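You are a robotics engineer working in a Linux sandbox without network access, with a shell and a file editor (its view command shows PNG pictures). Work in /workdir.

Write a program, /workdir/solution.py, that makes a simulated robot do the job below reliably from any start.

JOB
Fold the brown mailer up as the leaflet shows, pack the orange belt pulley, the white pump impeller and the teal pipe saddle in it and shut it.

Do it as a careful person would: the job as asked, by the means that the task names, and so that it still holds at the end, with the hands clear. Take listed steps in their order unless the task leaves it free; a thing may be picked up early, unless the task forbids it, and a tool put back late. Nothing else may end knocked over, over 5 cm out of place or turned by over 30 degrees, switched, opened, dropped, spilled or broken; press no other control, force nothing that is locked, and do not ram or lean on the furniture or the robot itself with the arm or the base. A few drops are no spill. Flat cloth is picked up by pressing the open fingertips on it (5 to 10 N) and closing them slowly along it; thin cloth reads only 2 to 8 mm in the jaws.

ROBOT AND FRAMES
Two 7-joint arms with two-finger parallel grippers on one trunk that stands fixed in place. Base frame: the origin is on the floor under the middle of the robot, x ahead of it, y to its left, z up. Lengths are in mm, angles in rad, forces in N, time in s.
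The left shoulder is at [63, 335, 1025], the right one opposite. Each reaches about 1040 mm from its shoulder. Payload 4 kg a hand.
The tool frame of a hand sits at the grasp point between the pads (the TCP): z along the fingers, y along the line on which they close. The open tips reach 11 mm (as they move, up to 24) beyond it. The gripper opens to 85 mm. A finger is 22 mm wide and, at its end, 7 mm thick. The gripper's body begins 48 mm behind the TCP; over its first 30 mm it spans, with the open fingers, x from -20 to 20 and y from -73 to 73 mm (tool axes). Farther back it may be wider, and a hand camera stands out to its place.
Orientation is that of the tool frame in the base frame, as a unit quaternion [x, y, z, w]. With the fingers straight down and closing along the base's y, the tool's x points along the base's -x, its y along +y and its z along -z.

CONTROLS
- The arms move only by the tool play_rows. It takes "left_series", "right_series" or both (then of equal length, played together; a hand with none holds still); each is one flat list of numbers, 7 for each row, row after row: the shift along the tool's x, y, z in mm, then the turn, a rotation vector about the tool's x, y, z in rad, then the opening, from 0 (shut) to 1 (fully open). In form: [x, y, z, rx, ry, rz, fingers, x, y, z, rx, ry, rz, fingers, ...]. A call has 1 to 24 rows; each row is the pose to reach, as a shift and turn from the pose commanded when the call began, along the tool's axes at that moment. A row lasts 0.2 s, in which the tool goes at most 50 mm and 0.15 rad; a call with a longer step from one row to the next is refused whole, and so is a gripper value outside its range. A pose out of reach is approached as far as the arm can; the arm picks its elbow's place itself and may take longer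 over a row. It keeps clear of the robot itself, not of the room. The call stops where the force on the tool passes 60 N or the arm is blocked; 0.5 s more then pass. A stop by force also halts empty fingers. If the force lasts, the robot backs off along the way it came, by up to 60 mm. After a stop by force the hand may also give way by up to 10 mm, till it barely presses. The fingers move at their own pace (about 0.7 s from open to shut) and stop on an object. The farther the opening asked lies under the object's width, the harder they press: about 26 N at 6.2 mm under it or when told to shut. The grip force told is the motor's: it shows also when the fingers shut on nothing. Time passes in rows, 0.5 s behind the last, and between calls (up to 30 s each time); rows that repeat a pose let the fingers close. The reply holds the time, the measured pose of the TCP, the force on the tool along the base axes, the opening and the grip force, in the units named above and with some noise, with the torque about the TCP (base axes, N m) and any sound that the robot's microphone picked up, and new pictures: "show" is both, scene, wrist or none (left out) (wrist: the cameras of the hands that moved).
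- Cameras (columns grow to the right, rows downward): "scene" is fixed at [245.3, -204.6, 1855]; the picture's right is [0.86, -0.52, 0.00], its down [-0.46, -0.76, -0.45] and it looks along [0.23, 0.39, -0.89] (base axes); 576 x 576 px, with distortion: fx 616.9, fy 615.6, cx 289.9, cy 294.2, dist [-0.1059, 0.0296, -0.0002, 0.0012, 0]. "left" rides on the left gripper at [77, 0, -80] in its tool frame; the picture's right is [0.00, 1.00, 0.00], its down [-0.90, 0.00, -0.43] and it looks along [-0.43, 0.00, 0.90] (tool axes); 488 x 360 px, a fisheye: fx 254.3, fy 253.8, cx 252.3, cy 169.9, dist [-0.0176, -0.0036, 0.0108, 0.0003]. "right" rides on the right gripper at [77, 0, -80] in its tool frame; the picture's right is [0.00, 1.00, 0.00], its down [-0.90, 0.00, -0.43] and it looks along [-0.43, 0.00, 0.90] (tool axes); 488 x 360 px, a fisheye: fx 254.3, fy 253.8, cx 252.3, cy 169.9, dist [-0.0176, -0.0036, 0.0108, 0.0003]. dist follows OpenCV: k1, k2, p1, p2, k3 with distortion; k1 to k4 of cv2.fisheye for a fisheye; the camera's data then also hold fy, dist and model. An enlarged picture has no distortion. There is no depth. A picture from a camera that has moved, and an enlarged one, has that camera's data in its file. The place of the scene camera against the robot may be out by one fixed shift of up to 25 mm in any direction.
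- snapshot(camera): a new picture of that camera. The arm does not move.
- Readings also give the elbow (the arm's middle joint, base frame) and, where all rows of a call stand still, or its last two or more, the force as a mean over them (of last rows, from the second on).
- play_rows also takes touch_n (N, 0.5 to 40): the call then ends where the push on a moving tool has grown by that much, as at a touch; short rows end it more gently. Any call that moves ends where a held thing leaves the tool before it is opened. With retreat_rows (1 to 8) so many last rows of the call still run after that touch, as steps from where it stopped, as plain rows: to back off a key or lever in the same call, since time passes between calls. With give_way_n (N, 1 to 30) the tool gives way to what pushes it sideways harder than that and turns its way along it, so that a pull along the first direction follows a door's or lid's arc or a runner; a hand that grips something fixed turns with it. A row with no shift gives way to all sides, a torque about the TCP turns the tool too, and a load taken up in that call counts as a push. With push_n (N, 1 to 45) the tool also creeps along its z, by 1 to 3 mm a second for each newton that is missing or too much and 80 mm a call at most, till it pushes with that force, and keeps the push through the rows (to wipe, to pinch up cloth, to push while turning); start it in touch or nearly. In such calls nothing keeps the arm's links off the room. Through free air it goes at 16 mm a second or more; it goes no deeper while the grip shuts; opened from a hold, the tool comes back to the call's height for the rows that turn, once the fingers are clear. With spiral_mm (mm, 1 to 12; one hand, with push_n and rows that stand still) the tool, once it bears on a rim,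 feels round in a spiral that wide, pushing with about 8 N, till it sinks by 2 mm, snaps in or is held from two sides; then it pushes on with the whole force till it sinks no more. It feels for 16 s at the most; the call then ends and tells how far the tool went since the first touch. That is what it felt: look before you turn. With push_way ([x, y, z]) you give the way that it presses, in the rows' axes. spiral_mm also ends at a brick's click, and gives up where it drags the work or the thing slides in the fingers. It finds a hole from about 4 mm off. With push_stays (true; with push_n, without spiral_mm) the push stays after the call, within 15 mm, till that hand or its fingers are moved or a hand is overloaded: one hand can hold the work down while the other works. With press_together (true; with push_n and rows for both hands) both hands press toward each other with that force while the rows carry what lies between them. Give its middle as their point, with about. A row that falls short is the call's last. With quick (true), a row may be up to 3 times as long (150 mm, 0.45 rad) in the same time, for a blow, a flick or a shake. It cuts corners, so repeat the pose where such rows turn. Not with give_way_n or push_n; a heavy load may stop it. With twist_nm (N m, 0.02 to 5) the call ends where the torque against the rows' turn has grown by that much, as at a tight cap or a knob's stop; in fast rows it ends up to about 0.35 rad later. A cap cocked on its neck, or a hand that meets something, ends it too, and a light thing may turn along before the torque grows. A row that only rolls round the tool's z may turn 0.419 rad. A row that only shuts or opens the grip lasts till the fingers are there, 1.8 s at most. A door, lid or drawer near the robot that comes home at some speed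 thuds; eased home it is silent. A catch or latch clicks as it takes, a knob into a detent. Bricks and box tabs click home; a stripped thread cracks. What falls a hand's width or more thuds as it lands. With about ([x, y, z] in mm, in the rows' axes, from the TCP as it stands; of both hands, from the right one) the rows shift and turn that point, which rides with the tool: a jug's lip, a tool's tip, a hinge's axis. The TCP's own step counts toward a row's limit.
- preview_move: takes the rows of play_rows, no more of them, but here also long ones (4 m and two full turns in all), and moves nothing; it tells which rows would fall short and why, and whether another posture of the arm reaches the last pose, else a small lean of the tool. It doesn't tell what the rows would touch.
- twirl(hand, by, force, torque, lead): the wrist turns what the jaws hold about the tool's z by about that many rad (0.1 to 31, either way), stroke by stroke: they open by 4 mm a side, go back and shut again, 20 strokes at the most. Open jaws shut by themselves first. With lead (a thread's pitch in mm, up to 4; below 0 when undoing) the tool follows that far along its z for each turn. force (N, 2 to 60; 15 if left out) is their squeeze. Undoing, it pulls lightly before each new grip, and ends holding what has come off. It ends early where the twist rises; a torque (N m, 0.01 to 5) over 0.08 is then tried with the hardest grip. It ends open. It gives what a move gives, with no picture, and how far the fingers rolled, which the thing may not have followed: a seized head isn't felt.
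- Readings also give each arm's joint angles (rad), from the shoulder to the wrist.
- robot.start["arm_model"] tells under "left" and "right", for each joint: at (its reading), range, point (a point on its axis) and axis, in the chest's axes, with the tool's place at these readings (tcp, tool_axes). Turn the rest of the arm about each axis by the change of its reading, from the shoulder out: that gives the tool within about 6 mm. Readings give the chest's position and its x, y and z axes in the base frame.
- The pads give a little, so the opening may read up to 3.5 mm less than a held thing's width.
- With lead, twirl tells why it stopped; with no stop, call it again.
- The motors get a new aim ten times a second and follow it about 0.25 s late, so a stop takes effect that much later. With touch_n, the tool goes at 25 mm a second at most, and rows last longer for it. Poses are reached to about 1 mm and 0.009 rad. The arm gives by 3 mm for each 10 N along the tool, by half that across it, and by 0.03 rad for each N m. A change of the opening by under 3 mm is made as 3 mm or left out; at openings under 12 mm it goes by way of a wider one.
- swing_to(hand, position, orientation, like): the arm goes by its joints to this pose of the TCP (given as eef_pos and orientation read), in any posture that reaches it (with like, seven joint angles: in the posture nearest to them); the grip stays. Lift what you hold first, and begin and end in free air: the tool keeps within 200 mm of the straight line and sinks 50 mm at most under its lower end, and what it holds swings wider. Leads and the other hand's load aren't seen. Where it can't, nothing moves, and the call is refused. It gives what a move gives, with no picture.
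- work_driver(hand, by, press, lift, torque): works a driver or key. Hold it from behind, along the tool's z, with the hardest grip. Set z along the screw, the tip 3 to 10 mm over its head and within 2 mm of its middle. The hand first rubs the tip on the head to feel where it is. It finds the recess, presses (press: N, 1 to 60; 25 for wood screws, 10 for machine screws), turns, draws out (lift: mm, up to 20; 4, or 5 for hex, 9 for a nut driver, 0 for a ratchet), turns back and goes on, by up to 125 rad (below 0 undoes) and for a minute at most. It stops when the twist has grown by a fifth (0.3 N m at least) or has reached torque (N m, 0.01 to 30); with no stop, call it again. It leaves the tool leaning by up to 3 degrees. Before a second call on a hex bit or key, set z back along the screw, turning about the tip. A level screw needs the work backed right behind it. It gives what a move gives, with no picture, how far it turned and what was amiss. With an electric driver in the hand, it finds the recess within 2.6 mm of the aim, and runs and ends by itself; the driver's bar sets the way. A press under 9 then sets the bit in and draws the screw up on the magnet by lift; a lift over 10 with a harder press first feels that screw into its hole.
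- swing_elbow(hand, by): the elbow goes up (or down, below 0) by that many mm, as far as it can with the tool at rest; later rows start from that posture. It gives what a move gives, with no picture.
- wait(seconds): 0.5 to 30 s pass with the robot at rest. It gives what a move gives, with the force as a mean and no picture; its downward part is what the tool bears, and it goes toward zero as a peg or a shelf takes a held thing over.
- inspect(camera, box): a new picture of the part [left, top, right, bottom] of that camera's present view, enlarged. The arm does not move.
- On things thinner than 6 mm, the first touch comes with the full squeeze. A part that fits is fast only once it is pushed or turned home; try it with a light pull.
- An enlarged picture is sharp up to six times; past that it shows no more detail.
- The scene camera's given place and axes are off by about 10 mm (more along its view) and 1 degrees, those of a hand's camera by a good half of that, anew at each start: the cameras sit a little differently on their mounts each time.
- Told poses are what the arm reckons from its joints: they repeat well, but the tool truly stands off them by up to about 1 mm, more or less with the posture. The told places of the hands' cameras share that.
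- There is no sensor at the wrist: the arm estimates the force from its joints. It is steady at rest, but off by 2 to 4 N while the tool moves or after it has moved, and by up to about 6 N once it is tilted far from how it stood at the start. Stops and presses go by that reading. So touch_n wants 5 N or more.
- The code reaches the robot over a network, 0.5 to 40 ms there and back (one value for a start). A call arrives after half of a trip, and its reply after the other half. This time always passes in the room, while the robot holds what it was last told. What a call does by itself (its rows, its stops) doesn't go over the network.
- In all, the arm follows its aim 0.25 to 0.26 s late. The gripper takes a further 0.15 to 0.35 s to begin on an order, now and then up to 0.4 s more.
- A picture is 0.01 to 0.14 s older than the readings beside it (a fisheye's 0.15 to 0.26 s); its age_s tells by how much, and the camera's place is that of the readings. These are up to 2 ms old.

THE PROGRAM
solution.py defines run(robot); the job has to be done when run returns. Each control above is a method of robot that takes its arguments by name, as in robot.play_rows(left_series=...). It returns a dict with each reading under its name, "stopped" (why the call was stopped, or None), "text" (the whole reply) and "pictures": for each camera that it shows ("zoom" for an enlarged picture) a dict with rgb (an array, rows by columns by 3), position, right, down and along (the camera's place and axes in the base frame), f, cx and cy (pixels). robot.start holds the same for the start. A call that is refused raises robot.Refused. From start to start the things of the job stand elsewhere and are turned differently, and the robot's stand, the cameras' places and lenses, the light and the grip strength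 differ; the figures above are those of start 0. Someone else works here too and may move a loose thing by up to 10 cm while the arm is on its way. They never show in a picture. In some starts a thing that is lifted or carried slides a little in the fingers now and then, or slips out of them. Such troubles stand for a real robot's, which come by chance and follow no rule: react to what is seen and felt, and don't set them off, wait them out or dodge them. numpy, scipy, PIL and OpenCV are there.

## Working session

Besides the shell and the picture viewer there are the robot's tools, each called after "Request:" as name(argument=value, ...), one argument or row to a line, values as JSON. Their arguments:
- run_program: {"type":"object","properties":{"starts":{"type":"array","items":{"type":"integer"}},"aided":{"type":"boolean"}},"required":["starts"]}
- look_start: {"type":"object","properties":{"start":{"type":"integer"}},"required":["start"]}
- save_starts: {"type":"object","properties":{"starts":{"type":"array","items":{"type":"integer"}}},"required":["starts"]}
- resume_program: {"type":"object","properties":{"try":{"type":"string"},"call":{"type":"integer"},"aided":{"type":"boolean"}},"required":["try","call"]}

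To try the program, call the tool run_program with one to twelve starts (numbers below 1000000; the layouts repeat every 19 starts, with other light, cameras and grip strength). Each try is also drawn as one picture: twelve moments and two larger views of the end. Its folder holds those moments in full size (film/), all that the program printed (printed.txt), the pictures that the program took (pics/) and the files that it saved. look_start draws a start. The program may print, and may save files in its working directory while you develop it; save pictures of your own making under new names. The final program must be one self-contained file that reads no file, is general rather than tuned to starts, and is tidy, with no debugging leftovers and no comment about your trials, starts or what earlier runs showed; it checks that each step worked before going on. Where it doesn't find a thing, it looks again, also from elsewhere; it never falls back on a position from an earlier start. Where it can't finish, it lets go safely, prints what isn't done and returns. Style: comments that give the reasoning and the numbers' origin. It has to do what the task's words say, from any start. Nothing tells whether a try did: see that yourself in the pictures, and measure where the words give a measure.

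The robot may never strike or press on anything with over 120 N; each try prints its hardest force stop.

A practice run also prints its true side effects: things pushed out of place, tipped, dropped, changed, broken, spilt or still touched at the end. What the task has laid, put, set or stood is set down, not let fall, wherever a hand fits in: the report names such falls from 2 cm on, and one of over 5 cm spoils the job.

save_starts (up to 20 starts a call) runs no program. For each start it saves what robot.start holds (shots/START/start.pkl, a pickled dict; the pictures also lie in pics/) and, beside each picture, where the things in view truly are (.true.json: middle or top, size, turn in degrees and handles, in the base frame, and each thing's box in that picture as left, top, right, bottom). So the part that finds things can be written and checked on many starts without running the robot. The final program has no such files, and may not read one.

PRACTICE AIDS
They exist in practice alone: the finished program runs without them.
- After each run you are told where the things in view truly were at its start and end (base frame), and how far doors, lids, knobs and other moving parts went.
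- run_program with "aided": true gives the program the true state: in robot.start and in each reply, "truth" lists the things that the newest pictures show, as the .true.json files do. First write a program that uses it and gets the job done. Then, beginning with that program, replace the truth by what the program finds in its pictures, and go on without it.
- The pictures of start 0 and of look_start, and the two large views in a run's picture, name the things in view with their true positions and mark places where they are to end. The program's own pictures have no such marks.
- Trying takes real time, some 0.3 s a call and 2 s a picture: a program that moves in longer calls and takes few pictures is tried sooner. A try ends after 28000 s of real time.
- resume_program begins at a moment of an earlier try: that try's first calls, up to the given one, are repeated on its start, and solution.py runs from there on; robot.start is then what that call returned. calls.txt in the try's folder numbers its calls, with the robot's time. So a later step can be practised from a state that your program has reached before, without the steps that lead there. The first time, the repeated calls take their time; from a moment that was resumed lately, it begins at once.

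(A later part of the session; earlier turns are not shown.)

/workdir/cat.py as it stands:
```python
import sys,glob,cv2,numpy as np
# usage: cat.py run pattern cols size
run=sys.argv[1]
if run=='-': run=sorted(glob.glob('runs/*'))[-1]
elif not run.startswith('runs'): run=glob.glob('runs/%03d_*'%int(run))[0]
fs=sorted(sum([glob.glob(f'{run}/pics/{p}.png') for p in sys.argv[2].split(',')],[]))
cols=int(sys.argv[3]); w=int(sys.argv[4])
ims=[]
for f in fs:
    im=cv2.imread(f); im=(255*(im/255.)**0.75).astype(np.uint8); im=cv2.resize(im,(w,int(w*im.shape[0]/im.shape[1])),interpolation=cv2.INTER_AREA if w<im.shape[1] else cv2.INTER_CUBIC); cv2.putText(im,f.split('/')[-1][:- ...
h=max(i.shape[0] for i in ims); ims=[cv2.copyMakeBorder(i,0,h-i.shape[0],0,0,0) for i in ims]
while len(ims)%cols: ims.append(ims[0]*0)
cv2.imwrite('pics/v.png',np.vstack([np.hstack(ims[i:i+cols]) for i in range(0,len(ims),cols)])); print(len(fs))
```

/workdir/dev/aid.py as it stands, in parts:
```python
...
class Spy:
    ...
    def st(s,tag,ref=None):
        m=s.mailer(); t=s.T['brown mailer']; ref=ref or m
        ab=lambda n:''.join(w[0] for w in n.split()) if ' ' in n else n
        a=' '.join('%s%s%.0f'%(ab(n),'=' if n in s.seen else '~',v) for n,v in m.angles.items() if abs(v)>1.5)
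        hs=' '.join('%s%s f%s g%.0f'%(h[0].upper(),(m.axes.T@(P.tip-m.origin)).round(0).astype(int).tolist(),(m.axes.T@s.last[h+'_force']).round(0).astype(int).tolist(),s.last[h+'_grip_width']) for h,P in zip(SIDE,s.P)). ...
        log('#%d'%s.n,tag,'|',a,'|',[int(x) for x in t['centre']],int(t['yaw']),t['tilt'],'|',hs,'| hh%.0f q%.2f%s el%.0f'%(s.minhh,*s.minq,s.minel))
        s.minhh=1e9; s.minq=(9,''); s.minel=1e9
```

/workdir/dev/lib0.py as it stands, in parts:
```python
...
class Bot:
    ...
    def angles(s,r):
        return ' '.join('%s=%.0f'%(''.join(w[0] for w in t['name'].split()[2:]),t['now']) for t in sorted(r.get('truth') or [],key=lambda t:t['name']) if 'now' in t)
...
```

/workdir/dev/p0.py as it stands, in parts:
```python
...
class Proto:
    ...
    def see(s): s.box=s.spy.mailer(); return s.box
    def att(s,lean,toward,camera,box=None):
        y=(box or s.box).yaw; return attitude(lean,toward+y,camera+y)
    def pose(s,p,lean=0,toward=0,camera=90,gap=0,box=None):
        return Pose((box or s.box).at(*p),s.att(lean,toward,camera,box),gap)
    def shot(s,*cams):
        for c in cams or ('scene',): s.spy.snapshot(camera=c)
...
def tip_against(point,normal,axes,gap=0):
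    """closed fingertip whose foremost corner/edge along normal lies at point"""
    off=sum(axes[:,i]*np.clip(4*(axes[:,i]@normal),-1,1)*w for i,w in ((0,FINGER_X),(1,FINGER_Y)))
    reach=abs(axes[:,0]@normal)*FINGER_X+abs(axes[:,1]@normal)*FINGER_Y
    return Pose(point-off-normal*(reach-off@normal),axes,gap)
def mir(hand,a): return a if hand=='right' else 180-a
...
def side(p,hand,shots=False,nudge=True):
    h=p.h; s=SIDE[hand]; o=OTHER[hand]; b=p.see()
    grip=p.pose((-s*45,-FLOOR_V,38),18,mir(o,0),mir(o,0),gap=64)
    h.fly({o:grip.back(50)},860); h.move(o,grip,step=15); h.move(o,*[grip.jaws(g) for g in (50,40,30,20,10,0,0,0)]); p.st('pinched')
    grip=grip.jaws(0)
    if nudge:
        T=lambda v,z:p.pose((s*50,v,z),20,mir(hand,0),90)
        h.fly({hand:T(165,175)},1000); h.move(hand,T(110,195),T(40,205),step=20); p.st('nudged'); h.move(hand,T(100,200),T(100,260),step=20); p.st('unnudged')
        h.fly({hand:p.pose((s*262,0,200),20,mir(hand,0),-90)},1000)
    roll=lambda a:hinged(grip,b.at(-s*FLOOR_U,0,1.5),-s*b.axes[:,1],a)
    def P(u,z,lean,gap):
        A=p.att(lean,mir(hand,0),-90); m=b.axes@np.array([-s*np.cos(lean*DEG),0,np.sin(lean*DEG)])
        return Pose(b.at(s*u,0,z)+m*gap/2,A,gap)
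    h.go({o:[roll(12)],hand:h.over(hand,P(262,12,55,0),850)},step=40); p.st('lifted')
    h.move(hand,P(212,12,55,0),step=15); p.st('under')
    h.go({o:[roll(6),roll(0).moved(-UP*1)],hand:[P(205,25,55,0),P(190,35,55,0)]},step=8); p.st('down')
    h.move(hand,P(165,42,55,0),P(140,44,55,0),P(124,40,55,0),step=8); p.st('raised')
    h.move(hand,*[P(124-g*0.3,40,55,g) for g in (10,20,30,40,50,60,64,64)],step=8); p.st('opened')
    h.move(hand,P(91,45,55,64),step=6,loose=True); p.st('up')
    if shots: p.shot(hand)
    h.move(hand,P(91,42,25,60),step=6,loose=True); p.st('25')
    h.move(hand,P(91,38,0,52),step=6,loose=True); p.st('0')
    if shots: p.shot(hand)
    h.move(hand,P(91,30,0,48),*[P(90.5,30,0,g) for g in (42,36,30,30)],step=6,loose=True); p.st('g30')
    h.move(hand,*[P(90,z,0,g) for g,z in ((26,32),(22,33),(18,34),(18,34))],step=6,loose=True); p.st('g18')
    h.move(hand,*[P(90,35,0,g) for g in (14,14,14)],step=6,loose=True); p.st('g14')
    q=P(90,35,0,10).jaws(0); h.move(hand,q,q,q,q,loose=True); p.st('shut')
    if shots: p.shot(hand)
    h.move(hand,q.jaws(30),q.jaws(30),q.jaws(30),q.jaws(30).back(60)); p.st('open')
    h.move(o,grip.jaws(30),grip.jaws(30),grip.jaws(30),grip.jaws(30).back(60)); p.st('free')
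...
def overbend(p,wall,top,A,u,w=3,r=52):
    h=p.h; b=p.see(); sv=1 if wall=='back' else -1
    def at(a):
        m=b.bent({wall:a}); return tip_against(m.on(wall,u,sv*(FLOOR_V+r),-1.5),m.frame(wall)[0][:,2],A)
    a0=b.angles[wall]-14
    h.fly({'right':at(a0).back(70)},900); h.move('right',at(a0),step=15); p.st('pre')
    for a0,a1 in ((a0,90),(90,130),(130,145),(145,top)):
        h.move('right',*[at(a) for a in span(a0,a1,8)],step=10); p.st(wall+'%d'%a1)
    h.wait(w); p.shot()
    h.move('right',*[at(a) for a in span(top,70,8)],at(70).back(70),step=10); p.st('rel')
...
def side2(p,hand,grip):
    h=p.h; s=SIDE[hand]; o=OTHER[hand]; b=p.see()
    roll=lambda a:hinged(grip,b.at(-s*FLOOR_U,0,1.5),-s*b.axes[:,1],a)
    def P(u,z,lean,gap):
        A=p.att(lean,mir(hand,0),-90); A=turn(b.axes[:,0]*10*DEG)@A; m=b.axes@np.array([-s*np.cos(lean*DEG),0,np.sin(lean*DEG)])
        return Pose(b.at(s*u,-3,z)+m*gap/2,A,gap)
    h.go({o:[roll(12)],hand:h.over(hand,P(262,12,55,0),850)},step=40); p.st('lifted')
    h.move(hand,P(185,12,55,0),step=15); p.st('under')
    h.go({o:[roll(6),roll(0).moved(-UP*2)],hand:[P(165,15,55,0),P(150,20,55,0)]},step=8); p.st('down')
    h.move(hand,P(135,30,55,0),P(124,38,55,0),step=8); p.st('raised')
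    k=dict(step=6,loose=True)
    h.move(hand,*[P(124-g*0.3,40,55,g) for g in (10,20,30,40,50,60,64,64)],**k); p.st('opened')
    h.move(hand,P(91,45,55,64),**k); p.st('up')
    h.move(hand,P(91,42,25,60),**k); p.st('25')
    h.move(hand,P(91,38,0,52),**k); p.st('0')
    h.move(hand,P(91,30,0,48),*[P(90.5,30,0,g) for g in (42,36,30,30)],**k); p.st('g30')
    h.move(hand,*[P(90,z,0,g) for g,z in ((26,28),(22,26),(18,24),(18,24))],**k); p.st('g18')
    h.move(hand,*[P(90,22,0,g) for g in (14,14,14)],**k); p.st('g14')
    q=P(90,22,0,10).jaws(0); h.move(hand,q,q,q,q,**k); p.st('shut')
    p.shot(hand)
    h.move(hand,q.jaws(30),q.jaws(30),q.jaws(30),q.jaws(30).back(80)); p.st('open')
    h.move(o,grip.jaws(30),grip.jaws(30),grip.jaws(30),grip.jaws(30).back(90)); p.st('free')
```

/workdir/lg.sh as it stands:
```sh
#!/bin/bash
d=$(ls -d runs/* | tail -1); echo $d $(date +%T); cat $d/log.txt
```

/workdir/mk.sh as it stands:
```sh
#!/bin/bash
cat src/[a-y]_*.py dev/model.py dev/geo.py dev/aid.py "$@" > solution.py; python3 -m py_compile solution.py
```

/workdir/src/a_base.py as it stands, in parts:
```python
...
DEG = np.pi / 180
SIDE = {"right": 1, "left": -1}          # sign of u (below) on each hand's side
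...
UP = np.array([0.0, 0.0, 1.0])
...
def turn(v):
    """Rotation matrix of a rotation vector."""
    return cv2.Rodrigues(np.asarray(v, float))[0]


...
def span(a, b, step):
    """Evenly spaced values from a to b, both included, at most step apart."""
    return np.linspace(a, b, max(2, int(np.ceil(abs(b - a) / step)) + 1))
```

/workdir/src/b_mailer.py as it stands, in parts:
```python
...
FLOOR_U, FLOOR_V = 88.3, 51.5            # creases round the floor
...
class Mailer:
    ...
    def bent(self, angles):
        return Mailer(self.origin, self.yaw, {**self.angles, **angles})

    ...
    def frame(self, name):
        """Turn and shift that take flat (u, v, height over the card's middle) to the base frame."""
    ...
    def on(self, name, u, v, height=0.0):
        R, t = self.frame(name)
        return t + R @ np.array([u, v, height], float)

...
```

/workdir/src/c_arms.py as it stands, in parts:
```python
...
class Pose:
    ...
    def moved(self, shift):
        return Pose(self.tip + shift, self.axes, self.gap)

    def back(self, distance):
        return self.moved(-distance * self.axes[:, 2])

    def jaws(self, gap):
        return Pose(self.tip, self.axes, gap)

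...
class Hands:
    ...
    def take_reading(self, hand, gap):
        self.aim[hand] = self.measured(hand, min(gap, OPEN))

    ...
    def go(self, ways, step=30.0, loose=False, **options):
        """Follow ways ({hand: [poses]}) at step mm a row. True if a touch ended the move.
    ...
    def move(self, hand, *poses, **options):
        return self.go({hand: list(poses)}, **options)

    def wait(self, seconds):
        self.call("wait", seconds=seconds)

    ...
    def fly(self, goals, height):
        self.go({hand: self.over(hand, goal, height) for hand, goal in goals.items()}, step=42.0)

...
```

```bash
cd /workdir; ./lg.sh; python3 cat.py - '*' 4 360
```

```text
runs/033_start15 03:04:53
[1.321, 1.141, 1.337, 1.625, 1.998, -1.337, -2.943] [-0.021, 0.307, -0.559, 1.721, 0.171, 1.162, -0.599]
[-0.869, 0.665, -1.471, 1.862, 0.688, 1.281, 2.351]
#90 ears pinched | front=70 back=69 rfe=85 rbe=87 lfe=86 lbe=88 | [446, 156, 741] -90 0 | R[299,-5,200] f[-3,0,1] g0 L[-86,3,26] f[0,0,-2] g3 | hh261 q0.11r7 el1194
#92 drag18 | front=71 back=71 rfe=85 rbe=87 lfe=86 lbe=89 | [447, 156, 741] -91 0 | R[299,-1,200] f[-3,0,1] g0 L[-86,1,25] f[-1,-5,13] g3 | hh281 q0.32l4 el1322
#93 drag10 | front=76 back=73 rfe=85 rbe=87 lfe=86 lbe=89 | [447, 156, 741] -91 0 | R[299,-1,200] f[-3,0,1] g0 L[-86,2,21] f[-3,-3,24] g3 | hh281 q0.32l4 el1320
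#94 drag4 | front=78 back=76 rfe=85 rbe=87 lfe=88 lbe=90 | [447, 156, 741] -91 0 | R[299,-1,200] f[-3,0,1] g0 L[-85,4,18] f[-2,1,31] g3 | hh280 q0.33l4 el1317
#96 lifted | front=78 back=78 rfe~85 rbe~87 lfe=85 lbe=87 lo=10 | [447, 157, 756] -90 10 | R[262,-9,12] f[0,0,-4] g0 L[-88,5,16] f[-5,3,24] g3 | hh314 q0.29l4 el1069
#97 under | front=78 back=78 rfe~85 rbe~87 ro=26 rt=-22 ri=-32 lfe=89 lbe=92 lo=11 | [447, 162, 757] -90 10 | R[192,-6,13] f[4,-1,-3] g0 L[-85,5,16] f[-8,1,26] g4 | hh246 q0.29l4 el1153
#98 down | front=78 back=79 rfe=85 rbe=87 ro=76 rt=-21 ri=-63 lfe=91 lbe=94 | [447, 161, 741] -90 0 | R[155,-5,21] f[1,-2,-1] g0 L[-81,5,15] f[-3,1,25] g4 | hh183 q0.32l4 el1177
#99 raised | front=78 back=79 rfe=113 rbe=119 ro=95 rt=-13 ri=-77 lfe=91 lbe=94 | [447, 161, 741] -90 0 | R[130,-5,40] f[5,0,-1] g0 L[-81,5,15] f[-4,1,24] g4 | hh154 q0.32l4 el1198
#100 opened | front~78 back=79 rfe=105 rbe=108 ro=93 rt=10 ri=-5 lfe=94 lbe=96 lo=2 | [447, 161, 744] -90 2 | R[92,-5,67] f[2,-2,-2] g66 L[-81,5,15] f[-2,1,23] g4 | hh86 q0.32l4 el1223
#101 up | front~78 back=79 rfe=107 rbe=111 ro=94 rt=10 ri=8 lfe=94 lbe=96 lo=2 | [447, 161, 744] -90 1 | R[79,-4,73] f[2,0,-3] g67 L[-81,5,15] f[-2,1,22] g4 | hh72 q0.32l4 el1229
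#102 25 | front~78 back=80 rfe=105 rbe=110 ro=94 rt=18 ri=50 lfe=93 lbe=94 | [447, 161, 741] -90 0 | R[68,-4,60] f[1,-1,2] g65 L[-81,5,15] f[-2,0,22] g4 | hh52 q0.32l4 el1314
#103 0 | front=77 back=80 rfe=99 rbe=101 ro=92 rt=19 ri=86 lfe=93 lbe=94 | [447, 161, 741] -91 0 | R[67,-3,43] f[1,-1,2] g58 L[-81,4,15] f[-2,1,22] g4 | hh20 q0.32l4 el1314
#104 g30 | front=77 back=80 rfe=90 rbe=90 ro=90 rt=19 ri=131 lfe=92 lbe=94 | [446, 160, 741] -91 0 | R[72,-4,37] f[-8,-2,2] g46 L[-82,5,14] f[-1,1,23] g4 | hh28 q0.32l4 el1314
#105 g18 | front=77 back=80 rfe=90 rbe=90 ro=90 rt=23 ri=130 lfe=90 lbe=91 | [446, 158, 741] -91 0 | R[73,-3,36] f[-9,-3,8] g46 L[-84,4,14] f[-2,1,23] g3 | hh30 q0.32l4 el1314
#106 g14 | front=77 back=80 rfe=90 rbe=90 ro=90 rt=27 ri=129 lfe=89 lbe=91 | [446, 158, 741] -91 0 | R[73,-3,34] f[-11,-2,7] g46 L[-84,4,14] f[-2,1,23] g3 | hh30 q0.32l4 el1314
#107 shut | front=78 back=80 rfe=90 rbe=90 ro=90 rt=32 ri=127 lfe=86 lbe=88 | [446, 154, 741] -90 0 | R[73,-4,33] f[-8,0,7] g46 L[-86,5,14] f[1,0,21] g3 | hh32 q0.32l4 el1314
   #109 stopped in row 7 (right hand): the held thing left the tool; the commanded pose is now the measured one
3
```

```bash
cd /workdir
cat >> dev/p0.py <<'E'
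def hold_chain3(p,hand,u=190):
    s=SIDE[hand]; hold=p.pose((s*u,0,3),camera=mir(hand,0),gap=76)
    p.h.fly({hand:hold.back(15)},930); p.h.move(hand,hold.back(-12),step=5); p.st('hold')
def overbend2(p,top,u=0,w=3,r=78):
    h=p.h; b=p.see(); wall='back'
    def at(a):
        A=turn(b.axes[:,1]*np.interp(a,[70,130],[35,0])*DEG)@p.att(np.interp(a,[55,135],[48,0]),90,180)
        m=b.bent({wall:a}); return tip_against(m.on(wall,u,FLOOR_V+r,-1.5),m.frame(wall)[0][:,2],A)
    a0=b.angles[wall]-12
    h.fly({'right':at(a0).back(120)},1000); h.move('right',at(a0),step=15); p.st('pre')
    for a0,a1 in ((a0,90),(90,130),(130,150),(150,top-6),(top-6,top)):
        h.move('right',*[at(a) for a in span(a0,a1,8)],step=10); p.st(wall+'%d'%a1)
    h.wait(w); p.shot()
    h.move('right',*[at(a) for a in span(top,75,8)],at(75).back(120),step=10); p.st('rel')
E
cat > dev/e13.py <<'E'
def run(robot):
    p=Proto(robot,40,{'right':30,'left':0}); h=p.h
    hold_chain3(p,'left')
    overbend2(p,170)
    h.wait(20); p.shot(); p.st('later')
E
./mk.sh dev/p0.py dev/e13.py
```

```text
(no output)
```

Request:
resume_program(
  try="runs/019_start15",
  call=40,
  aided=true,
)

```text
start 15: the program crashed; ended at 107 s after 3 calls; force stops 0; side effects: parcel left inner is still touched; picture: runs/034_start15/film.png
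truly, at the start (base frame, mm): brown mailer middle [479.0, 160.0, 741.0], turned -87.0 degrees; orange belt pulley middle [561.0, -141.0, 752.0], turned -89.0 degrees; brown mailer inside top [483.0, 160.0, 743.0], turned -87.0 degrees; white pump impeller middle [631.0, -139.0, 752.0], turned -89.0 degrees; teal pipe saddle middle [701.0, -137.0, 752.0], turned -89.0 degrees; brown mailer left outer wall middle [472.0, 282.0, 741.0], turned to -0.0 degrees (shut 90.0, open 0.0); brown mailer left back ear middle [556.0, 272.0, 741.0], turned to 0.0 degrees (shut 90.0, open 0.0); brown mailer back wall middle [564.0, 165.0, 741.0], turned to -0.0 degrees (shut 90.0, open 0.0); brown mailer left wall top middle [469.0, 320.0, 741.0], turned to -0.0 degrees (shut 90.0, open 0.0); brown mailer left front ear middle [389.0, 262.0, 741.0], turned to -0.0 degrees (shut 90.0, open 0.0); brown mailer front wall middle [394.0, 155.0, 741.0], turned to 0.0 degrees (shut 90.0, open 0.0); grey order tray middle [631.0, -139.0, 744.0], turned -89.0 degrees; brown mailer left inner wall middle [467.0, 356.0, 741.0], turned to -0.0 degrees (shut 90.0, open 0.0); brown mailer right inner wall middle [491.0, -36.0, 741.0], turned to -0.0 degrees (shut 90.0, open 0.0); brown mailer left lid wing middle [642.0, 272.0, 741.0], turned to 0.0 degrees (shut 90.0, open 0.0); brown mailer lid middle [648.0, 170.0, 741.0], turned to -0.0 degrees (shut 90.0, open 0.0)
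truly, at the end (base frame, mm): brown mailer middle [440.0, 157.0, 742.0], turned -92.0 degrees; orange belt pulley middle [561.0, -141.0, 752.0], turned -89.0 degrees; brown mailer inside top [444.0, 157.0, 743.0], turned -92.0 degrees; white pump impeller middle [631.0, -139.0, 752.0], turned -89.0 degrees; teal pipe saddle middle [701.0, -137.0, 752.0], turned -89.0 degrees; brown mailer left inner wall middle [445.0, 353.0, 741.0], turned to 0.4 degrees (shut 90.0, open 0.0); brown mailer left wall top middle [444.0, 317.0, 741.0], turned to -0.4 degrees (shut 90.0, open 0.0); brown mailer left outer wall middle [443.0, 279.0, 741.0], turned to -0.0 degrees (shut 90.0, open 0.0); brown mailer left back ear middle [506.0, 263.0, 772.0], turned to 0.1 degrees (shut 90.0, open 0.0); brown mailer tuck flap middle [565.0, 153.0, 925.0], turned to 0.0 degrees (shut 90.0, open 0.0); brown mailer left front ear middle [368.0, 267.0, 765.0], turned to 0.0 degrees (shut 90.0, open 0.0); brown mailer left lid wing middle [537.0, 256.0, 851.0], turned to 0.1 degrees (shut 90.0, open 0.0); brown mailer right lid wing middle [532.0, 52.0, 851.0], turned to 0.2 degrees (shut 90.0, open 0.0); brown mailer lid middle [535.0, 154.0, 851.0], turned to -0.0 degrees (shut 90.0, open 0.0); brown mailer back wall middle [504.0, 155.0, 773.0], turned to 68.2 degrees (shut 90.0, open 0.0); brown mailer front wall middle [365.0, 159.0, 766.0], turned to 45.7 degrees (shut 90.0, open 0.0)
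truly, parts that move: brown mailer left outer wall turns from 90 (shut) to 0 (open) degrees: -0 at the start, -0 to 0.2 on the way, -0 at the end; brown mailer left back ear turns from 90 (shut) to 0 (open) degrees: 0 at the start, 0 to 0.1 on the way, 0.1 at the end; brown mailer back wall turns from 90 (shut) to 0 (open) degrees: -0 at the start, -0 to 68.2 on the way, 68.2 at the end; brown mailer left wall top turns from 90 (shut) to 0 (open) degrees: -0 at the start, -0.4 to -0 on the way, -0.4 at the end; brown mailer left front ear turns from 90 (shut) to 0 (open) degrees: -0 at the start, -0 to -0 on the way, 0 at the end; brown mailer front wall turns from 90 (shut) to 0 (open) degrees: 0 at the start, 0 to 45.7 on the way, 45.7 at the end; brown mailer left inner wall turns from 90 (shut) to 0 (open) degrees: -0 at the start, -0 to 0.4 on the way, 0.4 at the end; brown mailer right inner wall turns from 90 (shut) to 0 (open) degrees: -0 at the start, -0 to -0 on the way, 0 at the end
Traceback (most recent call last):
  File "solution.py", line 549, in run
    overbend2(p,170)
    ~~~~~~~~~^^^^^^^
  File "solution.py", line 541, in overbend2
    h.fly({'right':at(a0).back(120)},1000); h.move('right',at(a0),step=15); p.st('pre')
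    ~~~~~^^^^^^^^^^^^^^^^^^^^^^^^^^^^^^^^^
  File "solution.py", line 304, in fly
    self.go({hand: self.over(hand, goal, height) for hand, goal in goals.items()}, step=42.0)
    ~~~~~~~^^^^^^^^^^^^^^^^^^^^^^^^^^^^^^^^^^^^^^^^^^^^^^^^^^^^^^^^^^^^^^^^^^^^^^^^^^^^^^^^^^
  File "solution.py", line 269, in go
    raise Trouble(stopped)
<run_path>.Trouble: right hand out of reach, approached as far as the arm can: row 16 (row 16: the arm is stretched; short by 17.0 mm and 0.07 rad)
```

```bash
cd /workdir; ./lg.sh
```

```text
runs/034_start15 03:07:13
   #40 taken
#42 hold | front=46 back=68 | [440, 157, 742] -92 0 | R[44,-121,71] f[-2,2,-4] g30 L[-190,2,2] f[1,-3,21] g80 | hh198 q0.44r4 el1285
   #43 right hand out of reach, approached as far as the arm can: row 16 (row 16: the arm is stretched; short by 17.0 mm and 0.07 rad)
```

```bash
cd /workdir; python3 - <<'E'
s=open('/workdir/dev/p0.py').read()
s=s.replace("A=turn(b.axes[:,1]*np.interp(a,[70,130],[35,0])*DEG)@p.att(np.interp(a,[55,135],[48,0]),90,180)","A=p.att(np.interp(a,[70,140],[55,0]),42,90)")
s=s.replace("h.fly({'right':at(a0).back(120)},1000)","h.fly({'right':at(a0).back(70)},900)").replace("at(75).back(120)","at(75).back(70)")
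open('/workdir/dev/p0.py','w').write(s)
E
sed -i 's/overbend2(p,170)/overbend2(p,170,u=10)/' dev/e13.py; ./mk.sh dev/p0.py dev/e13.py
```

```text
(no output)
```

Request:
resume_program(
  try="runs/019_start15",
  call=40,
  aided=true,
)

```text
start 15: the program crashed; ended at 118 s after 8 calls; force stops 0; side effects: parcel flap is still touched; parcel left inner is still touched; picture: runs/035_start15/film.png
truly, at the start (base frame, mm): brown mailer middle [479.0, 160.0, 741.0], turned -87.0 degrees; orange belt pulley middle [561.0, -141.0, 752.0], turned -89.0 degrees; brown mailer inside top [483.0, 160.0, 743.0], turned -87.0 degrees; white pump impeller middle [631.0, -139.0, 752.0], turned -89.0 degrees; teal pipe saddle middle [701.0, -137.0, 752.0], turned -89.0 degrees; brown mailer left outer wall middle [472.0, 282.0, 741.0], turned to -0.0 degrees (shut 90.0, open 0.0); brown mailer left back ear middle [556.0, 272.0, 741.0], turned to 0.0 degrees (shut 90.0, open 0.0); brown mailer back wall middle [564.0, 165.0, 741.0], turned to -0.0 degrees (shut 90.0, open 0.0); brown mailer left wall top middle [469.0, 320.0, 741.0], turned to -0.0 degrees (shut 90.0, open 0.0); brown mailer left front ear middle [389.0, 262.0, 741.0], turned to -0.0 degrees (shut 90.0, open 0.0); brown mailer front wall middle [394.0, 155.0, 741.0], turned to 0.0 degrees (shut 90.0, open 0.0); grey order tray middle [631.0, -139.0, 744.0], turned -89.0 degrees; brown mailer left inner wall middle [467.0, 356.0, 741.0], turned to -0.0 degrees (shut 90.0, open 0.0); brown mailer right inner wall middle [491.0, -36.0, 741.0], turned to -0.0 degrees (shut 90.0, open 0.0); brown mailer left lid wing middle [642.0, 272.0, 741.0], turned to 0.0 degrees (shut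 90.0, open 0.0); brown mailer lid middle [648.0, 170.0, 741.0], turned to -0.0 degrees (shut 90.0, open 0.0)
truly, at the end (base frame, mm): brown mailer middle [428.0, 168.0, 760.0], turned -93.0 degrees; orange belt pulley middle [561.0, -141.0, 752.0], turned -89.0 degrees; white pump impeller middle [631.0, -139.0, 752.0], turned -89.0 degrees; teal pipe saddle middle [701.0, -137.0, 752.0], turned -89.0 degrees; brown mailer left inner wall middle [439.0, 363.0, 741.0], turned to 2.2 degrees (shut 90.0, open 0.0); brown mailer left wall top middle [437.0, 327.0, 742.0], turned to 3.1 degrees (shut 90.0, open 0.0); brown mailer lid middle [498.0, 180.0, 876.0], turned to 1.5 degrees (shut 90.0, open 0.0); brown mailer left outer wall middle [435.0, 289.0, 745.0], turned to 2.7 degrees (shut 90.0, open 0.0); brown mailer back wall middle [485.0, 169.0, 794.0], turned to 80.5 degrees (shut 90.0, open 0.0); brown mailer right lid wing middle [493.0, 79.0, 889.0], turned to -1.5 degrees (shut 90.0, open 0.0); brown mailer left back ear middle [492.0, 275.0, 777.0], turned to -1.9 degrees (shut 90.0, open 0.0); brown mailer right back ear middle [478.0, 63.0, 807.0], turned to 0.0 degrees (shut 90.0, open 0.0); brown mailer left front ear middle [360.0, 282.0, 768.0], turned to 0.0 degrees (shut 90.0, open 0.0); brown mailer right outer wall middle [420.0, 47.0, 777.0], turned to -0.6 degrees (shut 90.0, open 0.0); brown mailer tuck flap middle [510.0, 190.0, 954.0], turned to 0.1 degrees (shut 90.0, open 0.0); brown mailer front wall middle [353.0, 176.0, 784.0], turned to 45.4 degrees (shut 90.0, open 0.0)
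truly, parts that move: brown mailer left outer wall turns from 90 (shut) to 0 (open) degrees: -0 at the start, -0 to 3 on the way, 2.7 at the end; brown mailer left back ear turns from 90 (shut) to 0 (open) degrees: 0 at the start, -1.9 to 0.1 on the way, -1.9 at the end; brown mailer back wall turns from 90 (shut) to 0 (open) degrees: -0 at the start, -0 to 80.5 on the way, 80.5 at the end; brown mailer left wall top turns from 90 (shut) to 0 (open) degrees: -0 at the start, -0.8 to 6.2 on the way, 3.1 at the end; brown mailer left front ear turns from 90 (shut) to 0 (open) degrees: -0 at the start, -0 to -0 on the way, 0 at the end; brown mailer front wall turns from 90 (shut) to 0 (open) degrees: 0 at the start, 0 to 45.7 on the way, 45.4 at the end; brown mailer left inner wall turns from 90 (shut) to 0 (open) degrees: -0 at the start, -0.3 to 2.2 on the way, 2.2 at the end; brown mailer right inner wall turns from 90 (shut) to 0 (open) degrees: -0 at the start, -0 to -0 on the way, 0 at the end
Traceback (most recent call last):
  File "solution.py", line 549, in run
    overbend2(p,170,u=10)
    ~~~~~~~~~^^^^^^^^^^^^
  File "solution.py", line 543, in overbend2
    h.move('right',*[at(a) for a in span(a0,a1,8)],step=10); p.st(wall+'%d'%a1)
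    ~~~~~~^^^^^^^^^^^^^^^^^^^^^^^^^^^^^^^^^^^^^^^^^^^^^^^^^
  File "solution.py", line 274, in move
    return self.go({hand: list(poses)}, **options)
           ~~~~~~~^^^^^^^^^^^^^^^^^^^^^^^^^^^^^^^^
  File "solution.py", line 269, in go
    raise Trouble(stopped)
<run_path>.Trouble: stopped in row 4 (right hand): the arm was blocked; the commanded pose is now the measured one
```

```bash
cd /workdir; ./lg.sh
```

```text
runs/035_start15 03:08:13
   #40 taken
#42 hold | front=46 back=68 | [440, 157, 742] -92 0 | R[44,-121,71] f[-2,1,-2] g30 L[-190,2,2] f[0,-3,22] g79 | hh198 q0.44r4 el1285
#45 pre | front~46 back=29 lid=-3 rw=-2 | [426, 167, 742] -94 0 | R[17,120,56] f[2,-2,0] g0 L[-184,8,2] f[-7,-5,20] g80 | hh180 q0.18r4 el1053
#46 back90 | front~46 back=52 lo=2 | [426, 167, 745] -94 2 | R[13,79,76] f[3,-1,0] g0 L[-184,8,2] f[-7,-5,20] g80 | hh150 q0.48l4 el1175
#47 back130 | front~46 back=76 lbe=-2 lo=3 lt=6 | [427, 168, 762] -94 9 | R[21,46,84] f[21,5,27] g0 L[-183,6,2] f[-7,-5,19] g80 | hh104 q0.48l4 el1292
   #48 stops so far: 1 stopped in row 4 (right hand): the arm was blocked; the commanded pose is now the measured one
```

```bash
cd /workdir; python3 - <<'E'
s=open('/workdir/dev/p0.py').read()
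s=s.replace("h.fly({'right':at(a0).back(70)},900); h.move('right',at(a0),step=15); p.st('pre')\n    for a0,a1 in ((a0,90),(90,130),(130,150)","side=b.axes@[150,0,10]; h.fly({'right':at(a0).moved(side)},900); h.move('right',at(a0),step=25); p.st('pre')\n    for a0,a1 in ((a0,90),(90,130),(130,150)")
s=s.replace("at(75).back(70)","at(75).moved(side)")
open('/workdir/dev/p0.py','w').write(s)
E
./mk.sh dev/p0.py dev/e13.py
```

```text
(no output)
```

Request:
resume_program(
  try="runs/019_start15",
  call=40,
  aided=true,
)

```text
start 15: the program ran to its end; ended at 154 s after 16 calls; force stops 0; side effects: parcel left inner is still touched; picture: runs/036_start15/film.png
truly, at the start (base frame, mm): brown mailer middle [479.0, 160.0, 741.0], turned -87.0 degrees; orange belt pulley middle [561.0, -141.0, 752.0], turned -89.0 degrees; brown mailer inside top [483.0, 160.0, 743.0], turned -87.0 degrees; white pump impeller middle [631.0, -139.0, 752.0], turned -89.0 degrees; teal pipe saddle middle [701.0, -137.0, 752.0], turned -89.0 degrees; brown mailer left outer wall middle [472.0, 282.0, 741.0], turned to -0.0 degrees (shut 90.0, open 0.0); brown mailer left back ear middle [556.0, 272.0, 741.0], turned to 0.0 degrees (shut 90.0, open 0.0); brown mailer back wall middle [564.0, 165.0, 741.0], turned to -0.0 degrees (shut 90.0, open 0.0); brown mailer left wall top middle [469.0, 320.0, 741.0], turned to -0.0 degrees (shut 90.0, open 0.0); brown mailer left front ear middle [389.0, 262.0, 741.0], turned to -0.0 degrees (shut 90.0, open 0.0); brown mailer front wall middle [394.0, 155.0, 741.0], turned to 0.0 degrees (shut 90.0, open 0.0); grey order tray middle [631.0, -139.0, 744.0], turned -89.0 degrees; brown mailer left inner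 wall middle [467.0, 356.0, 741.0], turned to -0.0 degrees (shut 90.0, open 0.0); brown mailer right inner wall middle [491.0, -36.0, 741.0], turned to -0.0 degrees (shut 90.0, open 0.0); brown mailer left lid wing middle [642.0, 272.0, 741.0], turned to 0.0 degrees (shut 90.0, open 0.0); brown mailer lid middle [648.0, 170.0, 741.0], turned to -0.0 degrees (shut 90.0, open 0.0)
truly, at the end (base frame, mm): brown mailer middle [439.0, 157.0, 742.0], turned -92.0 degrees; orange belt pulley middle [561.0, -141.0, 752.0], turned -89.0 degrees; brown mailer inside top [443.0, 157.0, 743.0], turned -92.0 degrees; white pump impeller middle [631.0, -139.0, 752.0], turned -89.0 degrees; teal pipe saddle middle [701.0, -137.0, 752.0], turned -89.0 degrees; brown mailer left inner wall middle [445.0, 353.0, 741.0], turned to 0.7 degrees (shut 90.0, open 0.0); brown mailer left wall top middle [444.0, 317.0, 741.0], turned to -0.7 degrees (shut 90.0, open 0.0); brown mailer left outer wall middle [443.0, 279.0, 742.0], turned to -0.0 degrees (shut 90.0, open 0.0); brown mailer right lid wing middle [469.0, 54.0, 857.0], turned to 1.1 degrees (shut 90.0, open 0.0); brown mailer right back ear middle [498.0, 52.0, 775.0], turned to -35.9 degrees (shut 90.0, open 0.0); brown mailer left back ear middle [504.0, 258.0, 775.0], turned to -35.9 degrees (shut 90.0, open 0.0); brown mailer left front ear middle [365.0, 267.0, 761.0], turned to 0.0 degrees (shut 90.0, open 0.0); brown mailer right wall top middle [434.0, -3.0, 742.0], turned to 0.0 degrees (shut 90.0, open 0.0); brown mailer right inner wall middle [433.0, -39.0, 742.0], turned to 0.0 degrees (shut 90.0, open 0.0); brown mailer left lid wing middle [475.0, 258.0, 857.0], turned to 0.1 degrees (shut 90.0, open 0.0);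 brown mailer right outer wall middle [436.0, 34.0, 742.0], turned to -0.0 degrees (shut 90.0, open 0.0)
truly, parts that move: brown mailer left outer wall turns from 90 (shut) to 0 (open) degrees: -0 at the start, -0 to 3 on the way, -0 at the end; brown mailer left back ear turns from 90 (shut) to 0 (open) degrees: 0 at the start, -73.4 to 0.1 on the way, -35.9 at the end; brown mailer back wall turns from 90 (shut) to 0 (open) degrees: -0 at the start, -0 to 161.6 on the way, 95.6 at the end; brown mailer left wall top turns from 90 (shut) to 0 (open) degrees: -0 at the start, -0.7 to 2 on the way, -0.7 at the end; brown mailer left front ear turns from 90 (shut) to 0 (open) degrees: -0 at the start, -0 to -0 on the way, 0 at the end; brown mailer front wall turns from 90 (shut) to 0 (open) degrees: 0 at the start, 0 to 45.7 on the way, 29.7 at the end; brown mailer left inner wall turns from 90 (shut) to 0 (open) degrees: -0 at the start, -0 to 0.7 on the way, 0.7 at the end; brown mailer right inner wall turns from 90 (shut) to 0 (open) degrees: -0 at the start, -0 to -0 on the way, 0 at the end
```

```bash
cd /workdir; ./lg.sh
```

```text
runs/036_start15 03:09:40
   #40 taken
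#42 hold | front=46 back=68 | [440, 157, 742] -92 0 | R[44,-121,71] f[-2,2,-4] g30 L[-190,2,2] f[1,-2,21] g80 | hh198 q0.44r4 el1285
#45 pre | front~46 back=68 | [440, 157, 742] -92 0 | R[11,105,55] f[2,-2,-1] g0 L[-190,2,2] f[1,-3,21] g80 | hh177 q0.46r4 el1066
#46 back90 | front~46 back=87 lid=-3 lo=3 lt=2 | [440, 157, 753] -92 5 | R[9,67,80] f[9,0,5] g0 L[-190,2,2] f[1,-2,21] g80 | hh150 q0.48l4 el1178
#47 back130 | front=46 back=130 | [440, 157, 742] -92 0 | R[8,14,61] f[1,0,2] g0 L[-190,2,2] f[1,-2,21] g80 | hh79 q0.48l4 el1266
#48 back150 | front=46 back=141 lid=7 rbe=-6 lbe=-6 | [439, 157, 741] -92 0 | R[9,5,50] f[-1,6,13] g0 L[-190,3,2] f[1,-2,21] g80 | hh69 q0.48l4 el1271
#49 back164 | front=46 back=146 lid=18 rbe=-17 lbe=-17 | [439, 157, 741] -92 0 | R[9,0,43] f[4,6,28] g0 L[-190,3,2] f[1,-3,21] g80 | hh69 q0.48l4 el1271
#50 back170 | front=39 back=150 lid=24 rbe=-27 lbe=-27 | [439, 157, 741] -92 0 | R[9,-3,38] f[9,6,28] g0 L[-190,3,2] f[1,-3,21] g80 | hh70 q0.48l4 el1271
#54 rel | front~30 back~96 lid~8 rbe=-36 lbe=-36 | [439, 157, 742] -92 0 | R[158,84,80] f[0,-2,1] g0 L[-190,3,2] f[1,-3,21] g80 | hh73 q0.48l4 el1130
#56 later | front~30 back~96 lid~8 rbe=-36 lbe=-36 | [439, 157, 742] -92 0 | R[158,84,80] f[-1,-2,1] g0 L[-190,3,2] f[1,-3,21] g80 | hh294 q0.48l4 el1159
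```

```bash
cd /workdir
cat > dev/e14.py <<'E'
def run(robot):
    p=Proto(robot,105,{'right':0,'left':0}); h=p.h; b=p.see()
    g=h.aim['left']; h.move('left',g.jaws(30),g.jaws(30),g.jaws(30),g.jaws(30).back(90)); p.st('free')
    A=p.att(58,142,90)
    def at(a):
        m=b.bent({'back':a}); return tip_against(m.on('back',10,FLOOR_V+62,-1.5),m.frame('back')[0][:,2],A)
    side=b.axes@[-190,0,10]
    h.move('left',h.aim['left'].moved(b.axes@[-120,0,40]))
    h.fly({'left':at(66).moved(side)},900); h.move('left',at(66),step=25); p.st('pre')
    for a in (80,88,94,100):
        h.move('left',at(a),step=3,loose=True); p.st('push%d'%a)
    q=h.aim['right']; k=dict(step=6,loose=True)
    h.move('left',at(92),step=3,loose=True)
    for g in (13,20,13,0):
        h.move('right',*[q.jaws(g)]*4,**k); p.st('g%d'%g)
    p.shot('right')
    h.move('right',q.jaws(30),q.jaws(30),q.jaws(30),**k); p.st('open')
E
./mk.sh dev/p0.py dev/e14.py
```

```text
(no output)
```

Request:
resume_program(
  try="runs/031_start15",
  call=105,
  aided=true,
)

```text
start 15: the program ran to its end; ended at 292 s after 15 calls; force stops 0; side effects: parcel right side is still touched; parcel right inner is still touched; picture: runs/037_start15/film.png
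truly, at the start (base frame, mm): brown mailer middle [479.0, 160.0, 741.0], turned -87.0 degrees; orange belt pulley middle [561.0, -141.0, 752.0], turned -89.0 degrees; brown mailer inside top [483.0, 160.0, 743.0], turned -87.0 degrees; white pump impeller middle [631.0, -139.0, 752.0], turned -89.0 degrees; teal pipe saddle middle [701.0, -137.0, 752.0], turned -89.0 degrees; brown mailer left outer wall middle [472.0, 282.0, 741.0], turned to -0.0 degrees (shut 90.0, open 0.0); brown mailer left back ear middle [556.0, 272.0, 741.0], turned to 0.0 degrees (shut 90.0, open 0.0); brown mailer back wall middle [564.0, 165.0, 741.0], turned to -0.0 degrees (shut 90.0, open 0.0); brown mailer left wall top middle [469.0, 320.0, 741.0], turned to -0.0 degrees (shut 90.0, open 0.0); brown mailer left front ear middle [389.0, 262.0, 741.0], turned to -0.0 degrees (shut 90.0, open 0.0); brown mailer front wall middle [394.0, 155.0, 741.0], turned to 0.0 degrees (shut 90.0, open 0.0); grey order tray middle [631.0, -139.0, 744.0], turned -89.0 degrees; brown mailer left inner wall middle [467.0, 356.0, 741.0], turned to -0.0 degrees (shut 90.0, open 0.0); brown mailer right inner wall middle [491.0, -36.0, 741.0], turned to -0.0 degrees (shut 90.0, open 0.0); brown mailer left lid wing middle [642.0, 272.0, 741.0], turned to 0.0 degrees (shut 90.0, open 0.0); brown mailer lid middle [648.0, 170.0, 741.0], turned to -0.0 degrees (shut 90.0, open 0.0)
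truly, at the end (base frame, mm): brown mailer middle [431.0, 149.0, 741.0], turned -84.0 degrees; orange belt pulley middle [561.0, -141.0, 752.0], turned -89.0 degrees; brown mailer inside top [435.0, 149.0, 743.0], turned -84.0 degrees; white pump impeller middle [631.0, -139.0, 752.0], turned -89.0 degrees; teal pipe saddle middle [701.0, -137.0, 752.0], turned -89.0 degrees; brown mailer right wall top middle [440.0, 62.0, 812.0], turned to 49.5 degrees (shut 90.0, open 0.0); brown mailer right inner wall middle [438.0, 80.0, 785.0], turned to 102.6 degrees (shut 90.0, open 0.0); brown mailer right outer wall middle [440.0, 60.0, 776.0], turned to 88.7 degrees (shut 90.0, open 0.0); brown mailer right back ear middle [476.0, 67.0, 778.0], turned to 89.1 degrees (shut 90.0, open 0.0); brown mailer lid middle [507.0, 156.0, 857.0], turned to 0.3 degrees (shut 90.0, open 0.0); brown mailer right front ear middle [405.0, 60.0, 778.0], turned to 89.1 degrees (shut 90.0, open 0.0); brown mailer back wall middle [490.0, 154.0, 775.0], turned to 77.8 degrees (shut 90.0, open 0.0); brown mailer right lid wing middle [517.0, 55.0, 856.0], turned to 0.1 degrees (shut 90.0, open 0.0); brown mailer front wall middle [374.0, 143.0, 775.0], turned to 79.6 degrees (shut 90.0, open 0.0); brown mailer left back ear middle [459.0, 238.0, 778.0], turned to 86.7 degrees (shut 90.0, open 0.0); brown mailer left lid wing middle [497.0, 258.0, 856.0], turned to 0.1 degrees (shut 90.0, open 0.0)
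truly, parts that move: brown mailer left outer wall turns from 90 (shut) to 0 (open) degrees: -0 at the start, -0 to 10.2 on the way, 0.3 at the end; brown mailer left back ear turns from 90 (shut) to 0 (open) degrees: 0 at the start, 0 to 87 on the way, 86.7 at the end; brown mailer back wall turns from 90 (shut) to 0 (open) degrees: -0 at the start, -0 to 92.7 on the way, 77.8 at the end; brown mailer left wall top turns from 90 (shut) to 0 (open) degrees: -0 at the start, -0 to 0.3 on the way, 0.3 at the end; brown mailer left front ear turns from 90 (shut) to 0 (open) degrees: -0 at the start, -0 to 86 on the way, 85.8 at the end; brown mailer front wall turns from 90 (shut) to 0 (open) degrees: 0 at the start, 0 to 91.9 on the way, 79.6 at the end; brown mailer left inner wall turns from 90 (shut) to 0 (open) degrees: -0 at the start, -0.2 to -0 on the way, 0 at the end; brown mailer right inner wall turns from 90 (shut) to 0 (open) degrees: -0 at the start, -0.1 to 122 on the way, 102.6 at the end
```

```bash
cd /workdir; ./lg.sh
```

```text
runs/037_start15 03:12:55
#106 free | front=90 back=75 rfe=90 rbe=90 ro=90 rt=58 ri=122 lfe=86 lbe~87 | [447, 159, 742] -91 0 | R[85,-1,39] f[0,-3,4] g9 L[-70,-52,123] f[2,0,-2] g30 | hh66 q0.33l4 el1246
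#109 pre | front=90 back=76 rfe=90 rbe=90 ro=90 rt=58 ri=122 lfe~86 lbe=87 | [447, 159, 742] -91 0 | R[85,-1,39] f[0,-3,4] g9 L[11,87,49] f[2,1,-2] g0 | hh85 q0.10l6 el1100
#110 push80 | front=90 back=76 rfe=90 rbe=90 ro=90 rt=58 ri=122 lfe~86 lbe=87 | [446, 160, 742] -90 1 | R[86,-2,39] f[0,-3,5] g9 L[15,76,57] f[-1,5,-2] g0 | hh73 q0.49l6 el1146
#111 push88 | front=90 back=76 rfe=90 rbe=90 ro=90 rt=58 ri=121 lfe~86 lbe=87 | [441, 161, 744] -89 2 | R[86,-1,39] f[1,-7,7] g9 L[16,76,59] f[-1,10,-6] g0 | hh72 q0.52l6 el1153
#112 push94 | front=90 back=76 rfe=90 rbe=90 ro=90 rt=58 ri=121 lfe~86 lbe=87 | [437, 161, 745] -88 2 | R[87,-1,39] f[2,-12,8] g10 L[16,75,59] f[-3,14,-5] g0 | hh71 q0.54l6 el1158
#113 push100 | front=90 back=77 rfe=90 rbe=90 ro=90 rt=58 ri=121 lfe~86 lbe=87 | [433, 160, 744] -87 2 | R[86,-1,39] f[3,-13,8] g10 L[15,75,59] f[-4,15,-5] g0 | hh69 q0.56l6 el1162
#115 g13 | front=84 back=77 rfe=90 rbe=90 ro=90 rt=53 ri=121 lfe~86 lbe=87 | [432, 156, 743] -83 1 | R[84,1,37] f[-1,-4,3] g15 L[22,75,60] f[0,3,-4] g0 | hh59 q0.53l6 el1156
#116 g20 | front=81 back=77 rfe=90 rbe=90 ro=90 rt=50 ri=117 lfe~86 lbe=87 | [430, 153, 741] -82 0 | R[82,4,36] f[0,-4,2] g20 L[22,76,61] f[1,0,-3] g0 | hh56 q0.53l6 el1156
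#117 g13 | front=80 back=78 rfe=90 rbe=90 ro=90 rt=54 ri=121 lfe~86 lbe=87 | [431, 155, 742] -84 0 | R[83,5,36] f[-3,-4,1] g15 L[21,76,61] f[2,1,-3] g0 | hh57 q0.53l6 el1156
#118 g0 | front=80 back=78 rfe=90 rbe=90 ro=90 rt=58 ri=121 lfe~86 lbe=87 | [435, 159, 742] -89 1 | R[85,6,37] f[-2,-8,1] g10 L[19,75,61] f[4,5,-2] g0 | hh61 q0.54l6 el1156
#120 open | front=80 back=78 rfe=89 rbe=89 ro=89 rt=50 ri=103 lfe~86 lbe=87 | [431, 149, 741] -84 0 | R[77,6,36] f[-2,-3,2] g31 L[15,76,61] f[2,2,-1] g0 | hh52 q0.53l6 el1156
```

```bash
cd /workdir
python3 - <<'E'
s=open('/workdir/dev/p0.py').read()
s=s.replace("""    h.move(hand,P(185,12,55,0),step=15); p.st('under')
    h.go({o:[roll(6),roll(0).moved(-UP*2)],hand:[P(165,15,55,0),P(150,20,55,0)]},step=8); p.st('down')
    h.move(hand,P(135,30,55,0),P(124,38,55,0),step=8); p.st('raised')
""","""    h.move(hand,P(212,12,55,0),step=15); p.st('under')
    h.go({o:[roll(6),roll(0).moved(-UP*2)],hand:[P(205,25,55,0),P(190,35,55,0)]},step=8); p.st('down')
    h.move(hand,P(165,42,55,0),P(140,44,55,0),P(124,40,55,0),step=8); p.st('raised')
""").replace("h.move(hand,q.jaws(30),q.jaws(30),q.jaws(30),q.jaws(30).back(80))","h.move(hand,q.jaws(30),q.jaws(30),q.jaws(30),q.jaws(30).back(80),**k)")
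open('/workdir/dev/p0.py','w').write(s)
E
cat > dev/e15.py <<'E'
def run(robot):
    p=Proto(robot,90,{'right':0,'left':0}); h=p.h; b=p.see()
    for f in (30,38,44):
        g=h.aim['left']
        h.move('left',*[g]*15,push_n=f,push_way=(g.axes.T@-UP).tolist(),loose=True); h.take_reading('left',0); p.st('push%d'%f)
        if min(p.see().angles['front'],p.box.angles['back'])>87: break
    p.shot('left')
    h.move('left',h.aim['left'].moved(-UP*2)); p.st('relaxed')
    side2(p,'right',h.aim['left'])
E
./mk.sh dev/p0.py dev/e15.py
```

```text
(no output)
```

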